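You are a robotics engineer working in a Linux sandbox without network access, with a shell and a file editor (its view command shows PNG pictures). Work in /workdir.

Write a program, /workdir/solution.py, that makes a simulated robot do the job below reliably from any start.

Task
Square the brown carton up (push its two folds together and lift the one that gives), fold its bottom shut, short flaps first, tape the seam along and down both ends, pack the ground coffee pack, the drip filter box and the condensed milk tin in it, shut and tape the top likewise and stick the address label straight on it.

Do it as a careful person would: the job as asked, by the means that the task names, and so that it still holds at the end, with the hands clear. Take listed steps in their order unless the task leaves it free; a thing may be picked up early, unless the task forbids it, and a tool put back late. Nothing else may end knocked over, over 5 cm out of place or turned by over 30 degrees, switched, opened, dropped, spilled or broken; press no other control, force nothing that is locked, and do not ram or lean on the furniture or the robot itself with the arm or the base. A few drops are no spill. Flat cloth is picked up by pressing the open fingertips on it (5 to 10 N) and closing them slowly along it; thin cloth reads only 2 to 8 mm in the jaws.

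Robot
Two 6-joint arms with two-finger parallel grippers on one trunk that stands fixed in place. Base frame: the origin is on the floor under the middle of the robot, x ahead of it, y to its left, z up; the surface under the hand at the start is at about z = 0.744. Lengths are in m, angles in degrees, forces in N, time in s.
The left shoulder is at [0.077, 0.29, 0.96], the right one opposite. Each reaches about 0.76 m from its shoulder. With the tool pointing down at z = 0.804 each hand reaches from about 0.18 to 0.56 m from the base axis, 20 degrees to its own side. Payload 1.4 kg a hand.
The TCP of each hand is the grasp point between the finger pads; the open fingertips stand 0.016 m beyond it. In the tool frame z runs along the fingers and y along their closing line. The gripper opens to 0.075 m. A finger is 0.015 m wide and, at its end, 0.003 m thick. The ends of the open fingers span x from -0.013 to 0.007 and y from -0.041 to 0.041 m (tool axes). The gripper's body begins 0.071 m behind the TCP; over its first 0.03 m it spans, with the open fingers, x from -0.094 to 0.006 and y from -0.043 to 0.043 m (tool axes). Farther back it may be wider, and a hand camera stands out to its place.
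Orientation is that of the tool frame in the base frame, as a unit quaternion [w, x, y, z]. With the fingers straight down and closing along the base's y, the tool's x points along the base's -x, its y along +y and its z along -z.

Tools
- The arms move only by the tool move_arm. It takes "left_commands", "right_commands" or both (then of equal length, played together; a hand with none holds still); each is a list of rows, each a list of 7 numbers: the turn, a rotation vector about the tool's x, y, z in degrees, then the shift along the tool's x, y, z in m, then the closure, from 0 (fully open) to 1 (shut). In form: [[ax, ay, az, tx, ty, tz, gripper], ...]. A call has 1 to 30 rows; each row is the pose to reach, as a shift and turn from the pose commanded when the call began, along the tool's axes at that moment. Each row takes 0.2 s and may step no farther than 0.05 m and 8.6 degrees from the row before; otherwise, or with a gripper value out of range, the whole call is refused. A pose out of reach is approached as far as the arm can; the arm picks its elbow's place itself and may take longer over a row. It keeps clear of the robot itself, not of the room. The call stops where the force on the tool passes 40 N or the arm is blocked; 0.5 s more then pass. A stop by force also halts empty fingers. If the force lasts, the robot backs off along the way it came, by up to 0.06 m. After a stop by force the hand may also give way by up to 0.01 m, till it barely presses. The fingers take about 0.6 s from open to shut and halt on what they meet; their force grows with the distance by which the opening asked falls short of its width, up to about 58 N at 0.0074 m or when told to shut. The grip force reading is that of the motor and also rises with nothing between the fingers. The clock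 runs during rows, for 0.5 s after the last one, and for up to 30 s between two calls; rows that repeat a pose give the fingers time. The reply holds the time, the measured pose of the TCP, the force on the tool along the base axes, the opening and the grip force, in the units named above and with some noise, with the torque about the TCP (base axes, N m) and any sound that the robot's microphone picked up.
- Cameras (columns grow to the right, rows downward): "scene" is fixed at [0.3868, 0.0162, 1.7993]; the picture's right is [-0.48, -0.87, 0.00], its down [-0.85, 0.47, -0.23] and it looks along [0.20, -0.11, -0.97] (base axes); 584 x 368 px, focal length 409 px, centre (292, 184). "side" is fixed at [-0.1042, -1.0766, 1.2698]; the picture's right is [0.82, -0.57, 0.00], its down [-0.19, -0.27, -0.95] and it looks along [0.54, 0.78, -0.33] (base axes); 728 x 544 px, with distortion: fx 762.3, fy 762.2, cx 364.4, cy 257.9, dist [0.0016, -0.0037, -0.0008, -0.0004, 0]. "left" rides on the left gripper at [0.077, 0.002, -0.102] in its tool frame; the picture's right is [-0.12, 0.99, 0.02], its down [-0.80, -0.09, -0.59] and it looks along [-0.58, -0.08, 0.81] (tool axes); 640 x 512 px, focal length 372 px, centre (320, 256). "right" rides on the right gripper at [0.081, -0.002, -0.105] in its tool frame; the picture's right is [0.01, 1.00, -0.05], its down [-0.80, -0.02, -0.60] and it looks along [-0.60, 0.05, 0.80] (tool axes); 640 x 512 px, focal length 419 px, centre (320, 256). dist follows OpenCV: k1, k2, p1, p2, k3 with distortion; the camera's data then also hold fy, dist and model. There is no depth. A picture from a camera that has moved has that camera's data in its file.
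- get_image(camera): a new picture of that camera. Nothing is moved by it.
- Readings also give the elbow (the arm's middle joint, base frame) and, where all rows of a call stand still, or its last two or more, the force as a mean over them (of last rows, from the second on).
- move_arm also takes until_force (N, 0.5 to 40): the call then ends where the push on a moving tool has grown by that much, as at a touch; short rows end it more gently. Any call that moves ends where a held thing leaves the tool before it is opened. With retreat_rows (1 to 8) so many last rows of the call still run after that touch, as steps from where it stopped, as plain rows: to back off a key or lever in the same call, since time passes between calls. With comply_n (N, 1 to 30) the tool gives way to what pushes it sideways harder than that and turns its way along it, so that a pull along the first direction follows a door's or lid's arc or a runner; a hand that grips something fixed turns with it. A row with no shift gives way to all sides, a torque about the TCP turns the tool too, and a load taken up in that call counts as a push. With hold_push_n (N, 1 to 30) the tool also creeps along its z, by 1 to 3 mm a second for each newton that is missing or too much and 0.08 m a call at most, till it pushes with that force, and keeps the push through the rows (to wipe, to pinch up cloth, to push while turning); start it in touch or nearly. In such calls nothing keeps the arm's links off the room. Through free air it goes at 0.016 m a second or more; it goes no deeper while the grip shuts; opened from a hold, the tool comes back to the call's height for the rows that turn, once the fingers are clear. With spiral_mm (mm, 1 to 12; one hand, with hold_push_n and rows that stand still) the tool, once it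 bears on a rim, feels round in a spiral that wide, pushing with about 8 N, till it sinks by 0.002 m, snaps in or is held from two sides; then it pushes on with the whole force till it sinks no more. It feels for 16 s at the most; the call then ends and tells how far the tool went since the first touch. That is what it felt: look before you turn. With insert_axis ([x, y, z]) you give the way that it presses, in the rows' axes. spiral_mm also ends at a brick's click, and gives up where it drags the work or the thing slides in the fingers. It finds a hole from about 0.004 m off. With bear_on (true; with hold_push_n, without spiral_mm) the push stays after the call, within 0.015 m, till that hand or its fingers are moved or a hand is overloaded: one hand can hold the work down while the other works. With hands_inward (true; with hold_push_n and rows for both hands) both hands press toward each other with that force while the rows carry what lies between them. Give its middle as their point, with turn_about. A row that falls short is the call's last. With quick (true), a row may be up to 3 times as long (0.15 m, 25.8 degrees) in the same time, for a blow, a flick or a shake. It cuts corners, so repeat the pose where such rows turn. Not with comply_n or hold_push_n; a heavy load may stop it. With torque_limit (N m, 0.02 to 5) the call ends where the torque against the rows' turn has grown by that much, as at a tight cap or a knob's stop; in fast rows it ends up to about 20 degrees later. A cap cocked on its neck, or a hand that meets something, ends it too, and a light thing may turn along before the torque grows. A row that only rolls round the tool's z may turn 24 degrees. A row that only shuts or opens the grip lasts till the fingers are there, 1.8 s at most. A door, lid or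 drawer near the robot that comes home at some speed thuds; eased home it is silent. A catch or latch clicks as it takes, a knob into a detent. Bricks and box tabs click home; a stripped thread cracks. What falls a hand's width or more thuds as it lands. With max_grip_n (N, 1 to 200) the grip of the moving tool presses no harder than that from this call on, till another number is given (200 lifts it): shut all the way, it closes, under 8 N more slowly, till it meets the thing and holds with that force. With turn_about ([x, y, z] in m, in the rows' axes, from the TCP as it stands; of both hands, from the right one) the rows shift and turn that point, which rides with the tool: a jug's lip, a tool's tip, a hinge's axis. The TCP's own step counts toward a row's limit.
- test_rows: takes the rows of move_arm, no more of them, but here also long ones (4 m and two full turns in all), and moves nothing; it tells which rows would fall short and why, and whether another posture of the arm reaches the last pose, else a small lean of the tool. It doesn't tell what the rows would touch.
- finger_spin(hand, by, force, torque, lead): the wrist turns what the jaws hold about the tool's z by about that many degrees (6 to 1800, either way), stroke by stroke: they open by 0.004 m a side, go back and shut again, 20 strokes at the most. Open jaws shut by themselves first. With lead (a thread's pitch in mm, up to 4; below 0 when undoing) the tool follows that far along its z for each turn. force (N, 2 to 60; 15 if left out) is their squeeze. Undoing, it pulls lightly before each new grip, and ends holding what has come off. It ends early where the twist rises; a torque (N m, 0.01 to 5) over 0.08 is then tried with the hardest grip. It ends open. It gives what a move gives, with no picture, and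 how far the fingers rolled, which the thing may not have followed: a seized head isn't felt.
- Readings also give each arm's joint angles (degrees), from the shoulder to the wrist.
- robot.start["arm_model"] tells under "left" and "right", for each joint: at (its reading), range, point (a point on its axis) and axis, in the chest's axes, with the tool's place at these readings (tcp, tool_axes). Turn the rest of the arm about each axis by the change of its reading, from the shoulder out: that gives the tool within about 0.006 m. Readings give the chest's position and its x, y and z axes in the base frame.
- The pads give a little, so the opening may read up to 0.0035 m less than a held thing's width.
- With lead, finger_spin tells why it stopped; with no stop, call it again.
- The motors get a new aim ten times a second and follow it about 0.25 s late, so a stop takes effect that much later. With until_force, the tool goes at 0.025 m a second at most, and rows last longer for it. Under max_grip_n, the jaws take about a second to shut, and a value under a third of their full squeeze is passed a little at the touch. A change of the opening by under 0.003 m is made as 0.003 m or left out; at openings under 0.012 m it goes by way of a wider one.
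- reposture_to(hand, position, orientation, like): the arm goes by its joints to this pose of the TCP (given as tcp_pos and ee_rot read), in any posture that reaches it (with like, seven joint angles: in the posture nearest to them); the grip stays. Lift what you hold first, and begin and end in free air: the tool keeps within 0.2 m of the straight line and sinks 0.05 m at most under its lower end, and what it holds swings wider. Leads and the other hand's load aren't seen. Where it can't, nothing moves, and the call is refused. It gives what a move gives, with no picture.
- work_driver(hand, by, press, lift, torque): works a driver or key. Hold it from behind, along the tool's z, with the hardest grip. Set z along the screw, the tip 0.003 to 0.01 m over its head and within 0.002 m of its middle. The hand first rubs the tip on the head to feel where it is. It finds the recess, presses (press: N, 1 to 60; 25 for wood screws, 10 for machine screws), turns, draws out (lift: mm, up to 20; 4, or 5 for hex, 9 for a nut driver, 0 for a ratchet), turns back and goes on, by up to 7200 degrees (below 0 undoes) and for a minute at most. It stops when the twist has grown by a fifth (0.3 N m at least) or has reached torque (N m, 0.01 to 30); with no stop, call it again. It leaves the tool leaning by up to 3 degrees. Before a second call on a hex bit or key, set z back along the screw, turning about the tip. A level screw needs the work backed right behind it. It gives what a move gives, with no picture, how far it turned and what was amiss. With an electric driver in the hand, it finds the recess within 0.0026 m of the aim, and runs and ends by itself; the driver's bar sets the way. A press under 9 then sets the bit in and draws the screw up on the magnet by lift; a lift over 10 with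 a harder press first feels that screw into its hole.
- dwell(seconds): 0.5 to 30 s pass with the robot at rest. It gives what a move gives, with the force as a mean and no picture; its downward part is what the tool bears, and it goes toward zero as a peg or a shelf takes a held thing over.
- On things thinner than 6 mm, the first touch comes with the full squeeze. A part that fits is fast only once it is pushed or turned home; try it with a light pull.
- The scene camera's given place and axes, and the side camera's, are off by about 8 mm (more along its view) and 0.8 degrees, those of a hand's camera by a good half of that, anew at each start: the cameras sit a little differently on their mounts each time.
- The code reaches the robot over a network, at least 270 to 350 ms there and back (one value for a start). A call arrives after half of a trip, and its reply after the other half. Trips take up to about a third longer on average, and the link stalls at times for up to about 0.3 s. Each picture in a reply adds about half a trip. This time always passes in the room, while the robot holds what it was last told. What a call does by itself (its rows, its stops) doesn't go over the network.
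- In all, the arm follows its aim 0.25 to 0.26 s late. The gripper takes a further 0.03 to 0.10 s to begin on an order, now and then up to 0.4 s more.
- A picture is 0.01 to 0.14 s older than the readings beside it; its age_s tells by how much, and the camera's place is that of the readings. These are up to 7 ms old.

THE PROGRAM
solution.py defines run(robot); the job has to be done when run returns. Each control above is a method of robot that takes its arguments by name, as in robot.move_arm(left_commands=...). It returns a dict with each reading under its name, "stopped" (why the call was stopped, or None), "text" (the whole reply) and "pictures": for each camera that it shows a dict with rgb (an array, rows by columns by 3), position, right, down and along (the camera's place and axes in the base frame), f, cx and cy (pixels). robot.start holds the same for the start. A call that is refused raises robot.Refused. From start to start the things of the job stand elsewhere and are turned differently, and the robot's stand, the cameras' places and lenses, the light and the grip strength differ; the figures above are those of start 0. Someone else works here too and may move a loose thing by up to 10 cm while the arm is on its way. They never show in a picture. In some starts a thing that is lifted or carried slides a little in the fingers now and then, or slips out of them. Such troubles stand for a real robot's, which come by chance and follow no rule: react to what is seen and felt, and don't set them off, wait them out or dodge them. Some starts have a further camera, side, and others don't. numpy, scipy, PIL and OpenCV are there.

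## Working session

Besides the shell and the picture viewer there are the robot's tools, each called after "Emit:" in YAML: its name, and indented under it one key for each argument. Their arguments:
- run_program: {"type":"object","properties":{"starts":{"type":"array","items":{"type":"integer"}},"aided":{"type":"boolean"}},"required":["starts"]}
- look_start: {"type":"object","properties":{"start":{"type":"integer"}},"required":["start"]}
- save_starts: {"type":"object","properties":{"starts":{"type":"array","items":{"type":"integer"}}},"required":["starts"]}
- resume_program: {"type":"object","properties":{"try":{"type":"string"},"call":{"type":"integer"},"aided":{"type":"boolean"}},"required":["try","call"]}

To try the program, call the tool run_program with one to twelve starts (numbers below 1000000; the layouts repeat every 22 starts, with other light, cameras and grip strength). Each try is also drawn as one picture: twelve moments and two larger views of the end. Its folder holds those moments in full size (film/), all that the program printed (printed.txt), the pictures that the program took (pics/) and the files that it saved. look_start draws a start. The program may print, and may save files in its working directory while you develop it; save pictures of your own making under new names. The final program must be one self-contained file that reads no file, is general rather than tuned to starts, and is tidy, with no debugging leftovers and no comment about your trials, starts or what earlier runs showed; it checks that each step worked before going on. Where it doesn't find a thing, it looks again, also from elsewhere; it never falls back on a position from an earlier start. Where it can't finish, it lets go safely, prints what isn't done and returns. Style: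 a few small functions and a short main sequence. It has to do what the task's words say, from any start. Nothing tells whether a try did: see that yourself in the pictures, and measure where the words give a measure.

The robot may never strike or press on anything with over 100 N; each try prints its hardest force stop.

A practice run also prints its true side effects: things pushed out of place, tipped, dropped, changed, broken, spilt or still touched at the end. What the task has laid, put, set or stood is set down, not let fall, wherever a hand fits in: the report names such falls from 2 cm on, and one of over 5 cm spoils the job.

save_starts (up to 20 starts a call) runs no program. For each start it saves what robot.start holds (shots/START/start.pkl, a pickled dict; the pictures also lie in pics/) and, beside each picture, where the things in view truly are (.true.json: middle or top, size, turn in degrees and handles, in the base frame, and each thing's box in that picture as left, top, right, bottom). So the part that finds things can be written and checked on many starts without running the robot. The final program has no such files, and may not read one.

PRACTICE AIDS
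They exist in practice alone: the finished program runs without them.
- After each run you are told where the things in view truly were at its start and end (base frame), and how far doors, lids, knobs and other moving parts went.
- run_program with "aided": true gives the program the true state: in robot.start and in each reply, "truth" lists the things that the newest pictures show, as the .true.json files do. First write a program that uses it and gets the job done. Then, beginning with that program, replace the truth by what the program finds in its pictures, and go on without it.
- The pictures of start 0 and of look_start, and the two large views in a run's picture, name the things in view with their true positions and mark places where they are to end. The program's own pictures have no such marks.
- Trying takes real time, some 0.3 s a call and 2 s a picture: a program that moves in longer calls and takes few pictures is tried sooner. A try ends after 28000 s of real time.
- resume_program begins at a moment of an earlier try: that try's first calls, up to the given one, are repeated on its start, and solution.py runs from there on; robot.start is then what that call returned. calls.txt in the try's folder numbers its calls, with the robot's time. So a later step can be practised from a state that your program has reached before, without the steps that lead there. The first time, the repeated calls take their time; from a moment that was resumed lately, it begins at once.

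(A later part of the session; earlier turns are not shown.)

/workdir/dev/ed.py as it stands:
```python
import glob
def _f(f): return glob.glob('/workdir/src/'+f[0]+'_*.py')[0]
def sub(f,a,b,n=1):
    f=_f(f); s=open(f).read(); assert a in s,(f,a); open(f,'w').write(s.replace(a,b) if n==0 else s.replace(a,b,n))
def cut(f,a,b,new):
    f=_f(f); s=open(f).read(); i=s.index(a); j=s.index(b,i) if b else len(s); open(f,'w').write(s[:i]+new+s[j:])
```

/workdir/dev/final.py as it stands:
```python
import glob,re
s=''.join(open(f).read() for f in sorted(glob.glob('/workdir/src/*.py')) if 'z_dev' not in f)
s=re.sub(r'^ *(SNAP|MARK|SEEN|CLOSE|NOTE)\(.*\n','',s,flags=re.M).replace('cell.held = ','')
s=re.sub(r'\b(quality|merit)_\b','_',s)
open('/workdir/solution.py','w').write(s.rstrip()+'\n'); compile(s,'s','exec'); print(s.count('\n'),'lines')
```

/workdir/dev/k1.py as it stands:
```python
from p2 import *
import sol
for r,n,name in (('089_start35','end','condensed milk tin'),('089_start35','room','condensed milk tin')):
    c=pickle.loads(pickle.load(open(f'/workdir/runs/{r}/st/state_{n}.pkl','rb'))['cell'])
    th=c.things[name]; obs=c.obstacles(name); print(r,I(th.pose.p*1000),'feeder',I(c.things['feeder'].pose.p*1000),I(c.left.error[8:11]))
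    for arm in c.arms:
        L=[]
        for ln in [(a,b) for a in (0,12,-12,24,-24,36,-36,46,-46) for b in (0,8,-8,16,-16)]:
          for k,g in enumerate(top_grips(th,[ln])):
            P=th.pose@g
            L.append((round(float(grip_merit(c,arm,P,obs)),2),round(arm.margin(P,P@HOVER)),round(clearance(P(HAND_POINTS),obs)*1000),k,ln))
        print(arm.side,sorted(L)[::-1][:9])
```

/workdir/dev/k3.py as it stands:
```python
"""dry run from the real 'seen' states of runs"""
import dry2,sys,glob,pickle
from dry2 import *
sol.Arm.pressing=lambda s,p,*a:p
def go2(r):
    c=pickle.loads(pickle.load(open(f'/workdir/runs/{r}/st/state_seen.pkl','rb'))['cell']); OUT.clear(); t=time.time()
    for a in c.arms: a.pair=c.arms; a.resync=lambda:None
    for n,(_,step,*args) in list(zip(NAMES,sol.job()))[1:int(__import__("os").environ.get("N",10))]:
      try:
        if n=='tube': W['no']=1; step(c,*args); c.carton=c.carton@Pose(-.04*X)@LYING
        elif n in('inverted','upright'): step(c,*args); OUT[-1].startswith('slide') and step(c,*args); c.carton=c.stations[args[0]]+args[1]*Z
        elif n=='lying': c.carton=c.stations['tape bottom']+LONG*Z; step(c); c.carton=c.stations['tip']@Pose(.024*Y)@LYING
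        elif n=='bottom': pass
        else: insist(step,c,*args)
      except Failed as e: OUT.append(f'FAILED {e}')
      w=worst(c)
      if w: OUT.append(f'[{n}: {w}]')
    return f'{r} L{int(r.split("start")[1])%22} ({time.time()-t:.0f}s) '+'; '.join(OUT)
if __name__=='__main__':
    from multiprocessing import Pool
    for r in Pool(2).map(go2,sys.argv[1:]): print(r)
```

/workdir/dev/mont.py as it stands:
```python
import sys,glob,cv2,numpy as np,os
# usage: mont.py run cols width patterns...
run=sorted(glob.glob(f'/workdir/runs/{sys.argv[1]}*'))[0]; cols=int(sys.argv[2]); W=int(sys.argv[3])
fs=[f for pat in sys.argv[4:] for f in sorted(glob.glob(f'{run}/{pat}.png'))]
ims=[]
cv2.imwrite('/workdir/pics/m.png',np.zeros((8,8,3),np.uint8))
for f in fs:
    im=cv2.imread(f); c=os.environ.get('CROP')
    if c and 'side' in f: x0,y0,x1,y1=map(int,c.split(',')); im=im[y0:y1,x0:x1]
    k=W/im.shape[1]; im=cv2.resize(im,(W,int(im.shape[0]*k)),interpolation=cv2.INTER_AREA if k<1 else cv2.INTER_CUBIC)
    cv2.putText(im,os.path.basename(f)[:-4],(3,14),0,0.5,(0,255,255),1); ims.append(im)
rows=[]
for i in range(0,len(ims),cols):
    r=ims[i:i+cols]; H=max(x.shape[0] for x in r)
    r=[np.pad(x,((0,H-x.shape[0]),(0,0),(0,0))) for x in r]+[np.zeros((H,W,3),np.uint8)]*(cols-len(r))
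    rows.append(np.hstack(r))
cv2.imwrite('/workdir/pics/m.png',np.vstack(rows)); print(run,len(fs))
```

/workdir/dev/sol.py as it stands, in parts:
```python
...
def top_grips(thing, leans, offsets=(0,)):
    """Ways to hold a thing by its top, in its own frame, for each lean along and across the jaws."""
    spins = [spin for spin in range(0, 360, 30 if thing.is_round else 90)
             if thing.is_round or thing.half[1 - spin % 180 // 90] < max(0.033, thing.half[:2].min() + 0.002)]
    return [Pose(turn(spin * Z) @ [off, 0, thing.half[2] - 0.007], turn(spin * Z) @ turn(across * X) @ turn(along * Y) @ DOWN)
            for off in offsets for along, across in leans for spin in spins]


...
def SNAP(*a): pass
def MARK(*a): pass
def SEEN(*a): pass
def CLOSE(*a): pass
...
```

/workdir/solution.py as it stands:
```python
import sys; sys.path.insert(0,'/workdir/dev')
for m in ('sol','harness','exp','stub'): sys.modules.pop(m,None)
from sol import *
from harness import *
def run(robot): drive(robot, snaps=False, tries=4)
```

```bash
cd /workdir && python3 dev/mont.py 089_start35 2 700 003_p_scene 129_p_scene 150_p_scene 178_p_scene; sed -n 1,140p src/i_erect.py
```

```text
/workdir/runs/089_start35 4
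# ---------------------------------------------------------------- erecting and turning the carton
# The erected carton's frame lies in the middle of the opening that is worked on: x to the right along the seam.

POINT = np.array([-0.003, 0, TIP])
LYING = Pose((0, -0.0505, 0.077), turn(90 * X))  # the carton on a long wall, mouth to the robot
# Where both arms reach best for each step: x, y and yaw.
STATIONS = {"fold bottom": (0.44, -0.19, -72), "tape bottom": (0.43, -0.21, -49), "pack": (0.41, -0.27, -62),
            "fold top": (0.45, -0.27, -72), "tape top": (0.43, -0.25, -52)}
SQUEEZE = 10  # N, between the hands
SQUARING_HANDS = Thing(Pose((0.075, 0.02, 0.04)), (0.56, 0.12, 0.08))
FOOTPRINT = Thing(Pose(0.09 * Z), (0.224, 0.154, 0.18))


def plan_stations(cell):
    """The carton's foot for each step, drawn back where the feeder or the leaflet stands near; returns the room taken."""
    near = [cell.things["feeder"], *cell.fixtures]
    for name, (x, y, yaw) in STATIONS.items():
        for back in np.arange(0, 0.041, 0.005):
            cell.stations[name] = level(x, y, cell.table, yaw) - back * cell.edge.R[:, 0]
            if clearance(FOOTPRINT.at(cell.stations[name]).foot(), near) > 0.025:
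                break
    falling = np.linspace((-0.112, 0.165, 0.07), (0.112, 0.165, 0.07), 12)
    cell.stations["tip"], merit_ = best_of(
        places((0.34, 0.45, 0.02), (-0.23, 0.02, 0.02), cell.table, (-104, -60, 8)),
        lambda foot: 0.8 - 3 * np.linalg.norm(foot.p[:2] - (0.44, -0.15)) - abs(heading(foot.R[:, 0]) + 88) / 80,
        lambda foot: clearance(foot(np.linspace(falling * [1, -0.5, 0], falling, 12)), near) / 0.025,
        lambda foot: clasp_merit(cell, foot, (-0.045, 0.127, 0, 0), (0.055, 0.114, 0, 0)),
        lambda foot: raising(cell, foot @ Pose(0.05 * Y) @ LYING, cell.stations["pack"] + SHORT * Z, SHORT)[1] + 0.3)
    NOTE("tip", (1000 * cell.stations["tip"].p[:2]).round(), round(heading(cell.stations["tip"].R[:, 0])), float(merit_))
    return [FOOTPRINT.at(foot) for foot in (*map(cell.stations.get, STATIONS), cell.stations["tip"], cell.stations["tip"] @ Pose(0.07 * Y))]


def prop(flat):
    """The left fingertips on the table against the fold that stays down."""
    return flat @ placing(POINT, np.array([-0.123, 0, 0.002]), axes(0.5 * X - Z, -Y))


def lever(flat, angle, out=0.0):
    """The right fingertips on the fold that lifts, with its wall raised by an angle."""
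    return flat @ placing(POINT, [0.114 + out, 0, 0.0037] + turn(-angle * Y) @ X * 0.15, axes(-0.5 * X - Z, -Y))


def raising(cell, lying, goal, depth):
    """The left hand's poses as it comes to the lying carton's upper flap and stands it up, and their reach."""
    def way(slant, along):
        for share, out, dip in [(0, 0.101, 35)] + [(share, 0.051, 18 * (1 - share)) for share in np.linspace(0, 1, 11)]:
            box = lying.toward(goal, share) - 0.08 * np.sin(np.pi * share ** 2) * X  # its far rim swings clear of the feeder
            box += (cell.table - box(box_corners((0,), (-0.077, 0.077), (-depth, FLAP)))[:, 2].min() + min(share, 0.2) / 10) * Z
            yield box @ HINGE["back"] @ Pose((along, 0, out), turn(dip * X) @ axes((-slant, 0, -1), X))

    return best_of([list(way(*hold)) for hold in ((0.78, 0.01), (1.15, 0.02), (1.5, 0.03), (0.5, 0.01))],
                   lambda poses: reach_merit(cell, cell.left, poses[0], *poses[1::2]))


def squaring_zones(cell, flat):
    """What the flat carton sweeps on its way to this pose, as it is squared there and as it is stood up."""
    lying, upright = Thing(Pose((-0.02, 0, 0.07)), (0.3, 0.254, 0.14)), cell.stations["fold bottom"]
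    return ([Thing(cell.carton.toward(flat, share) @ FLAT.pose, 1.8 * FLAT.half) for share in (0.33, 0.67)]
            + [FLAT.at(flat), SQUARING_HANDS.at(flat), lying.at(flat), FOOTPRINT.at(flat.toward(upright, 0.5))])


def plan_squaring(cell):
    """A pose for the flat carton that both hands reach and that has few things in its way."""
    feet, upright = {name: thing.foot() for name, thing in cell.things.items()}, cell.stations["fold bottom"] + LONG * Z
    outline = FLAT.foot()

    def handy(flat):
        return 1 - 5 * np.linalg.norm(flat.p[:2] - [0.41, -0.1]) - abs(heading(flat.R[:, 0]) + 88) / 80

    def room(flat):
        return min(handy(flat), cell.inboard(flat([[-0.14, 0, 0], [-0.11, -0.05, 0], [0.29, 0, 0]])).min() / 0.03,
                   clearance(flat(outline), cell.fixtures) / 0.015)

    def unhindered(flat):
        zones = squaring_zones(cell, flat)
        in_the_way = sum(clearance(feet[name], zones) < 0.008 for name in GOODS)
        return min(handy(flat) / (1 + in_the_way), *(clearance(feet[name], zones) / 0.02 for name in ("feeder", "gun")))

    return best_of(places((0.33, 0.5, 0.02), (-0.24, 0.03, 0.02), cell.table, (-120, -60, 8)), room,
                   lambda flat: reach_merit(cell, cell.left, prop(flat)),
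                   lambda flat: reach_merit(cell, cell.right, lever(flat, 0, 0.02), lever(flat, 90, -0.02), lever(flat, 135, -0.03)),
                   unhindered, lambda flat: raising(cell, flat @ Pose(-0.04 * X) @ LYING, upright, LONG)[1])


def fingering(arm, point):
    """A pose with the fingertips down on a point, the camera turned off the trunk where that is near."""
    off = point - arm.shoulder
    lean, spin = (np.interp(np.hypot(*off[:2]), (0.19, 0.3, 0.49), by) for by in ((-5, -5, 24), (-75, 0, 0)))
    leant = arm.eased(Pose(point, turn(heading(off) * Z) @ turn((18 * arm.sign, -lean, 0)) @ DOWN @ turn(spin * Z)))
    return placing(POINT, point, leant.R)


def drag_flat(cell, goal):
    """Slides the flat carton under the fingertips of both hands; tells whether it lies at the goal."""
    locate_carton(cell, flat_shape)
    start = cell.carton
    if start.is_near(goal, 0.016, 5):
        return True

    def merit(spot):
        pose = fingering(cell.right, start(spot + 0.06 * Z))
        return min(reach_merit(cell, cell.right, pose), trunk_room(cell.right, pose) / 0.09, 0.7)

    spots = {cell.left: np.array([-0.08, 0.025, 0.011]), cell.right: best_of(np.linspace((0.18, 0, 0.014), (0.14, 0.04, 0.014), 3), merit)[0]}

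    def touch(arm, flat, lift=0.0, press=0, pull=0):
        way = goal(spots[arm]) - start(spots[arm])
        return arm.pressing(fingering(arm, flat(spots[arm] + lift * Z)), pull * way / max(np.linalg.norm(way), 0.03) - press * Z)

    fly({arm: [touch(arm, start, 0.14), SHUT, touch(arm, start, 0.03)] for arm in cell.arms})
    expect_unmoved(cell, flat_shape)
    move({arm: [touch(arm, start), touch(arm, start, 0, 8)] for arm in cell.arms}, speed=0.04)
    move({arm: [touch(arm, start.toward(goal, share), 0, 8, 4) for share in np.linspace(0, 1, 6)] for arm in cell.arms},
         speed=0.06, spin=20)
    cell.carton = start.toward(goal, 0.85)
    move({arm: [touch(arm, goal, 0.02), touch(arm, goal, 0.15)] for arm in cell.arms})
    return False


def square_up(cell, heights):
    """Pushes the folds together and lifts the one that gives; tells whether the carton lies open."""
    (left, right), flat = cell.arms, cell.carton
    if find_carton(cell, carton_shape(LONG), flat @ Pose(-0.025 * X) @ LYING):
        return True
    locate_carton(cell, flat_shape)
    flat = max((cell.carton @ Pose(aside * Y) for aside in (0, 0.01, 0.02, 0.03)),
               key=lambda line: min(trunk_room(right, lever(line, 0, 0.014)), 0.04))
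    along, stop, beside = flat.R[:, 0], prop(cell.carton), lever(flat, 0, 0.014) - 0.002 * Z
    fly({left: [left.eased(stop + 0.13 * Z), SHUT, stop + 0.03 * Z], right: [right.eased(beside + 0.13 * Z), SHUT, beside + 0.03 * Z]})
    expect_unmoved(cell, flat_shape)
    move({left: [stop, left.pressing(stop, -12 * Z)], right: [beside, right.pressing(beside, -5 * Z)]}, speed=0.03)
    stop, push = left.pose, lever(flat, 0, -0.02)
    push.p[2] = right.pose.p[2] + next(heights)
    right.go(push + 0.034 * along + 0.002 * Z, push + 0.03 * along, push, speed=0.02)
    for _ in range(4):
        if (right.pose.p - push.p) @ along < 0.0025:
            push -= 0.004 * along
            right.go(push, speed=0.02)
    move({left: [left.pressing(stop, 12 * along - 10 * Z)], right: [right.pressing(push, -20 * along)]}, speed=0.03)
    SNAP('q')
```

View /workdir/pics/m.png

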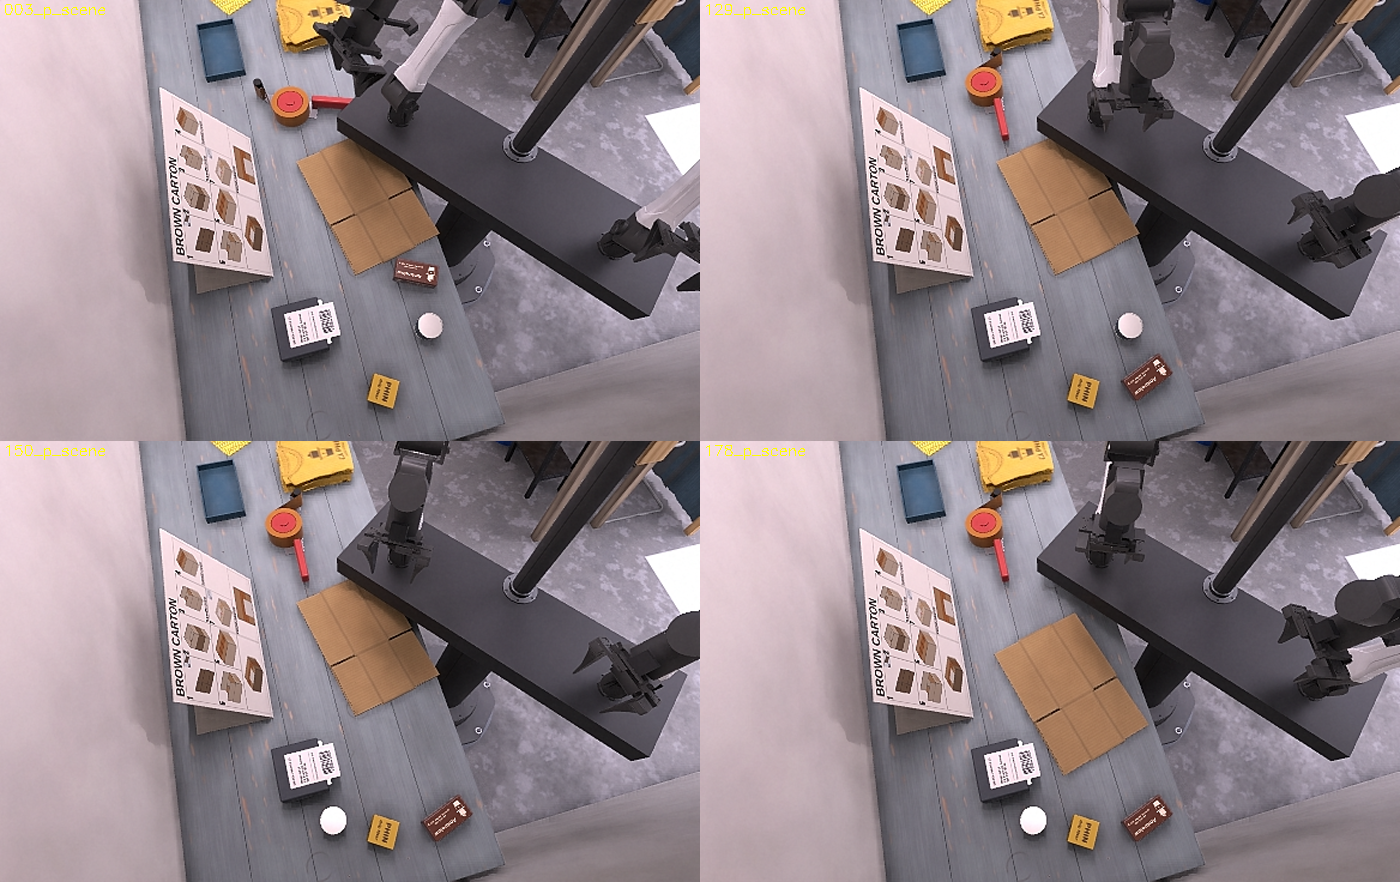

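```bash
cd /workdir/dev && python3 - <<'E'
from ed import *
sub('h','range(0, 360, 30 if thing.is_round else 90)','range(0, 360, 12 if thing.is_round else 90)')
E
./b.sh >/dev/null; time OMP_NUM_THREADS=1 python3 k1.py; time N=10 OMP_NUM_THREADS=1 python3 k3.py 089_start35 089_start57; grep -n "def find_goods" -A32 ../src/g_seeing.py
```

```text
089_start35 691,-50,765 feeder 639,-167,776 12,-4,2
left [(-1.64, -17, 16, 9, (36, -16)), (-1.73, -18, 19, 9, (46, -16)), (-1.77, -19, 0, 16, (46, 16)), (-2.02, -22, 20, 9, (46, -8)), (-2.03, -22, 10, 29, (-46, -16)), (-2.04, -22, 1, 25, (-46, 16)), (-2.05, -22, 0, 15, (36, 16)), (-2.07, -22, 27, 8, (46, -16)), (-2.1, -23, 0, 26, (-46, 16))]
right [(0.5, 9, 11, 1, (-46, -8)), (0.19, 5, 16, 1, (-46, -16)), (0.14, 12, 5, 1, (-46, 0)), (-0.06, 2, 0, 21, (46, 16)), (-0.11, 1, 0, 2, (-46, 16)), (-0.2, 21, 0, 3, (-46, -16)), (-0.2, 21, 0, 0, (-46, 16)), (-0.2, 20, 0, 29, (-46, 16)), (-0.2, 20, 0, 4, (-46, -16))]
089_start35 691,-51,765 feeder 639,-167,776 12,-4,2
left [(-1.44, -15, 0, 8, (46, -16)), (-1.57, -16, 0, 15, (46, 16)), (-1.78, -19, 0, 15, (36, 16)), (-1.84, -20, 0, 15, (46, 8)), (-1.85, -20, 0, 8, (36, -16)), (-1.94, -21, 0, 8, (46, -8)), (-2.05, -22, 0, 25, (-46, 16)), (-2.06, -22, 1, 28, (-46, -16)), (-2.08, -23, 3, 29, (-46, -16))]
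right [(0.17, 14, 5, 1, (-46, -16)), (0.14, 4, 10, 0, (-46, -8)), (-0.0, 13, 3, 1, (-46, -8)), (-0.08, 11, 2, 0, (-46, 0)), (-0.16, 13, 1, 1, (-46, 0)), (-0.2, 22, 0, 29, (-46, 16)), (-0.2, 21, 0, 3, (-46, -16)), (-0.2, 20, 0, 2, (-46, -16)), (-0.2, 19, 0, 28, (-46, 16))]
089_start35 L13 (30s) rest 150,-625,-130 m0.67; flat 410,-100,-112 m0.23; m0.96; grou:l535,150,160; m0.21; cond:r685,-50,20; [room: rq2-8@set_down:1132]; [tube: lq2-7@square_up:1398]; slide 380,-110,-104; raising -0.61; slide 380,-120,-112; m0.96; grou:l385,-25,80; m0.48; drip:l385,-25,0; [drip: lq2-15@set_down:1131]; m0.26; cond:r335,-50,60; [tin: rq2-15@set_down:1131 rfeed-20@set_down:1131]
089_start57 L13 (30s) rest 150,-625,-130 m0.66; flat 410,-100,-112 m0.23; m0.95; grou:l535,150,160; m0.22; cond:r660,-50,-120; [tube: lq2-7@square_up:1398]; slide 380,-70,-104; raising -0.28; slide 400,-80,-112; m0.96; grou:l385,0,40; m0.48; drip:l360,-50,20; [drip: lq2-14@set_down:1131]; m0.27; cond:r360,-50,180
149:def find_goods(cell, name):
150-    """Finds one of the goods on the table and notes it down."""
151-    colour, size = GOODS[name].colour, GOODS[name].size
152-    others = cell.obstacles(*GOODS)
153-
154-    def allowed(grid):
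155-        return ((np.hypot(grid[..., 0] - 0.42, grid[..., 1]) < 0.5) & (cell.room(grid) > 0.02) & on_table(cell, grid)
156-                & (clearance(grid - 0.025 * Z, others, each=True) > 0.012))
157-
158-    def finder(pictures):
159-        if colour == "blue":
160-            pictures = without(pictures, cell.things["feeder"].corners())
161-        guesses = spots(pictures, colour, cell.table, 0.03 * Z, allowed, range(0, 180, 20))
162-        pose, form, quality = match(pictures, goods_shape(colour), guesses, size, 0.008)
163-        SEEN(name, pose, form, quality)
164-        return quality > 0.17 and Thing(pose + form[2] / 2 * Z, form[[0, 0, 2]] if colour == "blue" else form, colour == "blue")
165-
166-    place = cell.things[name].pose.p if name in cell.things else (0.45, 0.13, cell.table)
167-    cell.things[name] = seek(cell, name, place, finder)
168-    return cell.things[name]
169-
170-
171-def find_gun(cell):
172-    def finder(pictures):
173-        guesses = spots(pictures, "red", cell.table + 0.029, HUB, lambda grid: grid[..., 1] < 0.1, range(0, 360, 10))
174-        pose, _, quality = match(pictures, gun_shape, guesses)
175-        SEEN("red tape gun", pose @ Pose((-0.141, 0.05, 0)), (), quality)
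176-        return quality > 0.45 and pose
177-
178-    gun = seek(cell, "tape gun", cell.things["gun"].pose.p if "gun" in cell.things else (0.42, -0.48, cell.table), finder)
179-    cell.things["gun"] = GUN.at(gun)
180-    return gun
181-
real	0m2.313s
user	0m2.246s
sys	0m0.056s

real	0m30.681s
user	0m59.585s
sys	0m0.067s
```

```bash
cd /workdir && grep -n -i -B6 -A4 "stop" runs/089_start170/log.txt | cut -c1-170 | head -60; grep -n -i "force" runs/089_start170/printed.txt | head
```

```text
492-  SEEN addres 663,126 -116  q=0.73 err -1,1/-1
493-  NOTE label grip -1 0.6
494-#591 l 553,178,920 d=-2,-1,0/1 F=0,0,3 g=37
495-#592 l 569,170,831 d=-2,-1,0/1 F=-3,2,2 g=37
496-  CLOSE 5,-5 1 q=0.80
497-#594 l 617,147,818 d=-1,2,1/1 F=-3,2,3 g=37
498:#595 l 620,147,823 d=2,1,6/2 F=0,0,1 g=0 stopped in row 4 (left hand): the force on the tool passed its limit at 40 N (the readings are from after the stop); the comm
499-#596 l 619,146,824 d=0,0,1/0 F=1,0,-2 g=0
500-#597 l 564,172,890 d=-2,0,-3/1 F=3,-2,-3 g=0
501-#598 l 566,171,975 d=0,-1,2/1 F=0,0,-3 g=0
502-#599 r 219,-283,1073 d=1,-1,0/1 F=1,1,1 g=75
```

```bash
cd /workdir && cat src/k_tape.py src/m_label.py
```

```text
# ---------------------------------------------------------------- taping

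ROLLER = 0.0125
END, TOP = 0.1118, 0.002  # the shut carton's outer faces
ACROSS, NEAR = np.linspace(-0.022, 0.022, 12), np.array([0.002, 0.005, 0.008])  # over the tape's width, and beside an edge
SHIFTS = np.mgrid[-40:41, -60:61].reshape(2, -1).T


def rolling(cell, held, x, z, facing, lean, force=0, off=0.0, aside=0.0):
    """The aim that presses the roller on the point (x, z) of a face turned `facing` degrees from the top."""
    normal = turn(facing * Y) @ Z
    gun = Pose([x, aside, z] + (ROLLER + off) * normal, turn(-lean * Y) @ axes(-Y, -Z))
    return cell.right.pressing(cell.carton @ gun @ held, -force * cell.carton.R @ normal, held.inverse().p)


def shifted(picture, image, points):
    """The image's mean where it should show these points, for each of the SHIFTS in pixels."""
    return ndimage.map_coordinates(image, (picture.project(points) + SHIFTS[:, None]).T[::-1], order=1).mean(0)


def seam_fit(picture, box):
    """For each of the SHIFTS, how well the picture shows the seam's right end, or that of the tape on it."""
    warm, _, light = (np.gradient(picture.shades, axis=1) / 0.03).clip(-1, 1).transpose(2, 0, 1) * (1 - cv2.dilate(picture.hidden, np.ones((9, 9))))

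    def step(image, skew, y):
        return shifted(picture, image, box(np.linspace((-0.1, y + skew, TOP), (0.08, y, TOP), 40)))

    lines = [(step(light, skew, 0), 2 * (step(warm, skew, 0.024) - step(warm, skew, -0.024))) for skew in np.linspace(-0.008, 0.008, 17)]
    under, over = (shifted(picture, likeness(picture, "card"), box(box_corners((END,), ACROSS, TOP + side * NEAR))) for side in (-1, 1))
    return under - over + 2 * np.abs(lines).max((0, 1)) - (((SHIFTS + (10, 20)) / (40, 80)) ** 2).sum(1)


def sight_roller(cell, held):
    """The gun droops in the jaws; returns the hand's pose on it as the left camera shows the roller over the seam."""
    cell.right.go(rolling(cell, held, END, TOP, 0, 15, off=0.035))
    picture, gun = cell.look(cell.left), cell.right.pose @ held.inverse()
    tape, seam = partial(shifted, picture, likeness(picture, "tape")), seam_fit(picture, cell.carton)
    roller = (tape(gun(box_corners((-0.02, -0.01, 0, 0.005, 0.01), (0,), ACROSS))) - tape(gun(box_corners((0.015, 0.02), (0,), ACROSS)))
              - tape(gun(box_corners((-0.01, 0, 0.01), (0,), np.r_[-0.023 - NEAR, 0.023 + NEAR]))))
    expect(roller.max() > 1.5, "the gun has slid in the fingers")
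    pixels = SHIFTS[roller.argmax()] - SHIFTS[seam.argmax()]
    along, _, aside = gun.R.T @ picture.pose.R[:, :2] @ pixels * picture.pose.inverse()(gun.p)[2] / picture.f
    NOTE("sight", along, aside, SHIFTS[seam.argmax()], SHIFTS[roller.argmax()], float(roller.max()))
    return Pose(held.p - along * X, turn(np.degrees(aside / -held.p[0]) * Y) @ held.R)


def tape_seam(cell, held):
    """Rolls tape up the right end, along the seam and down the left end, while the left hand holds the carton."""
    (left, right), box, at = cell.arms, cell.carton, partial(rolling, cell, held)

    def roller():
        return box.inverse()((right.pose @ held.inverse()).p)

    def feel(x, z, facing, lean):
        """Sets the roller on a face; returns how far before its expected place that was met."""
        right.go(at(x, z, facing, lean), at(x, z, facing, lean, 6), speed=0.035)
        NOTE("feel", facing, (1000 * roller()).round())
        return np.clip((roller() - [x, 0, z]) @ turn(facing * Y) @ Z - ROLLER, -0.012, 0.003)

    right.go(at(END, 0.03, 90, 15, off=0.03), at(END, -0.07, 90, 15, off=0.025), speed=0.1)
    off = feel(END, -0.07, 90, 15)
    SNAP('i')
    right.go(at(END, -0.07, 90, 15, 6, off), at(END, -0.012, 90, 15, 6, off),
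             *[at(END, TOP, facing, 15, 1, off * facing / 90) for facing in (90, 60, 30, 0)], speed=0.035)
    off = feel(END - 0.008, TOP, 0, 15)
    right.go(at(END - 0.01, TOP, 0, 15, 7, off), at(0.025, TOP, 0, 5, 7, off), speed=0.035)
    SNAP('j')
    expect(roller()[0] < 0.052, "the gun's roller is caught")
    hold = box @ placing(POINT, np.array([-0.06, 0.055, TOP]), axes(turn(-52 * Z) @ turn(-68 * Y) @ -Z, -Z))
    left.go(*stroke(box, PRESS_TILT, (-0.04, 0.004), (-0.07, 0.03)), SHUT, hold + 0.03 * Z, speed=0.1)
    left.go(hold, left.pressing(hold, -15 * Z), speed=0.05)
    SNAP('k')
    right.go(at(-0.04, TOP, 0, 35, 7, off, 0.006), at(0.01 - END, TOP, 0, 52, 7, off, 0.009), speed=0.035, spin=20)
    SNAP('l')
    expect(roller()[0] < 0.035 - END, "the gun's roller is caught")
    right.go(at(-END, TOP, 0, 53, 3, aside=0.005), at(-END - 0.03, TOP, 0, 53), at(-END, -0.028, -90, 53, off=0.018), speed=0.035)
    off = feel(-END, -0.028, -90, 53)
    right.go(at(-END, -0.028, -90, 53, 5, off), at(-END, -0.07, -90, 53, 5, off), speed=0.035)
    SNAP('n')
    right.go(at(-END, -0.072, -90, 45, 4, off), at(-END, -0.072, -90, 40), speed=0.05, spin=15)
    right.go(at(-END, -0.06, -90, 35, off=0.04), at(-END, 0.06, -90, 25, off=0.06), speed=0.08, spin=20)
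    SNAP('o')
    left.go(hold, hold + 0.04 * Z + 0.05 * box.R[:, 1])
    cell.park(left)


def run_gun(cell, held):
    """Tapes the seam and, however that went, brings the gun out the way it came in."""
    right, outside = cell.right, rolling(cell, held, END, 0.06, 90, 15, off=0.08)
    right.fly(outside)
    try:
        held = cell.held = sight_roller(cell, held)
        tape_seam(cell, held)
    finally:
        x = cell.carton.inverse()((right.pose @ held.inverse()).p)[0]
        right.go(rolling(cell, held, x, TOP, 0, 20, off=0.05), rolling(cell, held, 0.1, TOP, 0, 15, off=0.07), outside)


def is_taped(cell):
    """Whether the hand cameras show tape, warmer than the card beside it, along the seam and down both ends."""
    along, across = np.meshgrid(np.r_[-0.158, -0.14, -0.1:0.11:0.02, 0.14, 0.158], (-0.042, -0.012, 0.012, 0.042))
    points = cell.carton(np.stack([along.clip(-END, END), across, TOP - (np.abs(along) - END).clip(0)], -1))
    pictures = [cell.look(cell.left)]
    view = cell.carton @ Pose((0.18, -0.058, 0.07), turn(-40 * Z) @ axes(-Z, X))
    cell.right.fly(cell.right.eased(view + 0.04 * Z), cell.right.eased(view))
    pictures.append(cell.look(cell.right))
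    lift(cell.right, 0.04)
    contrast = [-0.5, 0.5, 0.5, -0.5] @ np.where(along < 0.07, *(picture.sample(picture.shades[..., 0], points) for picture in pictures))
    NOTE("tape", (100 * contrast).round())
    return not (contrast < 0.08).any()


def holds_shut(cell):
    """Whether the left fingers straddle the seam and their camera shows no flap standing up beside them."""
    picture = cell.look(cell.left)
    beside = cell.carton([box_corners((-0.1,), (0.035 * side, 0.05 * side), (0.04, 0.05)) for side in (-1, 1)])
    return (abs(cell.carton.inverse()(cell.left.pose(POINT))[1]) < 0.02
            and not (picture.sample(likeness(picture, "card"), beside) > 0).all(1).any())


def fetch_gun(cell, depth):
    """Takes up the gun for taping; returns the hand's pose on it."""
    held = take_gun(cell, insist(bring_gun, cell, "gun rest"), GUN_GRIPS[0])
    lift(cell.right, depth + 0.06)
    return held


def shut_and_tape(cell, end, depth):
    """Shuts and tapes the upper end of the carton; tells whether it is seen to be taped."""
    shape = carton_shape(depth, 90, 90)
    shut(cell, end, depth)
    MARK('shut_' + end)
    with holding(cell.left):
        locate_carton(cell, shape)
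        NOTE("press", (1000 * cell.carton.inverse()(cell.left.pose(POINT))).round())
        expect(holds_shut(cell), "the hand does not hold both long flaps")
        held = insist(fetch_gun, cell, depth)
    bear_down(cell)
    run_gun(cell, held)
    set_down(cell.right, cell.stations["gun rest"] @ held, depth + 0.06)
    locate_carton(cell, shape)
    expect(is_taped(cell), "the tape has gaps")
    cell.slant = {"front": 0, "back": 0}
    return True


# ---------------------------------------------------------------- labelling

LABEL_PLACE = level(0, 0.03, 0.002, -90)


def laying(box, way, angle, up=0.0):
    """The left hand as it holds the label, raised by an angle, with its far end over its place."""
    return box @ LABEL_PLACE @ placing(POINT, [0, 0.057, up] - 0.099 * turn(-angle * X) @ Y, turn(-27 * X) @ axes(Y, way * X))


def peel_label(cell, label):
    """Pinches the label's free end and draws it off the feeder; returns which way round the hand is."""
    left, others = cell.left, cell.obstacles("feeder")
    grips = [(Pose((0, -0.057, 0), turn(-tilt * X) @ axes(Y, way * X)), way) for tilt in (25, 30, 35, 40) for way in (-1, 1)]
    (grip, way), merit_ = best_of(grips, lambda pair: min(grip_merit(cell, left, label @ pair[0], others), 0.6, reach_merit(
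        cell, left, laying(cell.carton, pair[1], 35, 0.04), laying(cell.carton, pair[1], 4))))
    NOTE("label grip", way, merit_)
    left.fly(left.eased(label @ grip @ Pose(-0.07 * Z) + 0.08 * Z), 0.5)
    shift = left.settle(label @ grip @ Pose(-0.05 * Z))
    seen = label_near([cell.look(left)], label, 0.025)
    if not seen:
        cell.doubt("label", label)
    left.go((seen or label) @ grip + shift + 0.01 * Z, speed=0.04)
    with suppress(Stopped):  # by the feeder's lip under the upper finger
        left.go(0.7, 0.8, 0.9, SHUT, max_grip_n=200)
    left.jaws(SHUT)
    back = -0.03 * label.R[:, 1]
    left.go(left.aim + back + 0.01 * Z, left.aim + 2 * back + 0.07 * Z, speed=0.03)
    SNAP('v')
    lift(left, 0.08)
    return way


def dab(cell, x, y):
    """Presses the right fingertips on a point of the carton's top."""
    right = cell.right
    above, touching = map(right.eased, stroke(cell.carton, RIGHT_TILT, (x, 0.025), (x, 0.004), y=y))
    return [above, touching, right.pressing(touching, -5 * Z), touching, above]


def stick_label(cell):
    """Lays the label on the carton and presses it on; tells whether it is seen to lie straight there."""
    (left, right), shape = cell.arms, carton_shape(SHORT, 90, 90)
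    locate_carton(cell, shape)
    place = cell.carton @ LABEL_PLACE
    if seen := label_near([cell.look(), cell.look(right)], place, 0.06):
        if seen.distance(place)[1] > 8:
            print("The label does not lie straight.")
        return True
    label = find_label(cell)
    way = peel_label(cell, label)
    with holding(left):
        find_carton(cell, shape)
    box = cell.carton
    left.fly(laying(box, way, 35, 0.04), speed=0.12)
    expect(not label_near([cell.look()], label, 0.012), "the fingers missed the label")
    left.go(*[laying(box, way, angle) for angle in (35, 25, 15, 8, 4)], speed=0.03)
    above, *press, lifted, _ = dab(cell, 0.04, 0.03)
    right.fly(above + 0.04 * Z, SHUT)
    right.go(*press, speed=0.04)
    SNAP('x')
    left.jaws(0.85)
    left.go(left.aim - 0.04 * box.R[:, 0], speed=0.03)
    cell.park(left)
    right.go(lifted, above, *[pose for x in (0.04, 0, -0.045) for y in (0.008, 0.052) for pose in dab(cell, x, y)], speed=0.06)
    lift(right, 0.08)
    return False
```

```bash
cd /workdir && python3 dev/final.py && cat > dev/lint.py <<'E'
import ast,re
src=open('/workdir/solution.py').read(); t=ast.parse(src)
loads={}
for n in ast.walk(t):
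    if isinstance(n,ast.Name) and isinstance(n.ctx,ast.Load): loads[n.id]=1
    if isinstance(n,ast.Attribute): loads[n.attr]=loads.get(n.attr,0)+isinstance(n.ctx,ast.Load)
for n in ast.walk(t):
    if isinstance(n,(ast.FunctionDef,ast.ClassDef)) and not loads.get(n.name) and not n.name.startswith('__') and n.name!='run': print('unused def',n.name)
    if isinstance(n,ast.FunctionDef):
        st={x.id for x in ast.walk(n) if isinstance(x,ast.Name) and isinstance(x.ctx,ast.Store)}|{a.arg for a in n.args.args}
        ld={x.id for x in ast.walk(n) if isinstance(x,ast.Name) and isinstance(x.ctx,ast.Load)}
        u=[v for v in st-ld if v not in('_','self')]
        if u: print('unused var',n.name,u,n.lineno)
        if n.end_lineno-n.lineno>32: print('long',n.name,n.end_lineno-n.lineno)
for n in t.body:
    if isinstance(n,ast.Assign):
        for x in ast.walk(n):
            if isinstance(x,ast.Name) and isinstance(x.ctx,ast.Store) and not loads.get(x.id): print('unused const',x.id)
    if isinstance(n,(ast.Import,ast.ImportFrom)):
        for a in n.names:
            if not loads.get(a.asname or a.name): print('unused import',a.name)
print([k for k,v in loads.items() if not v])
print('max line',max(map(len,src.splitlines())))
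for i,l in enumerate(src.splitlines(),1):
    if re.search(r'NOTE|SNAP|MARK|SEEN|CLOSE|truth|open\(|pickle|start \d|layout|trial',l): print(i,l)
E
python3 dev/lint.py
```

```text
1996 lines
unused def wrap
unused var find_carton ['skew'] 1008
unused var expect_unmoved ['quality'] 1037
unused def rays
[]
max line 148
828     return cv2.morphologyEx(np.float32(like), cv2.MORPH_CLOSE, np.ones((3, 3))) * (1 - picture.hidden)
```

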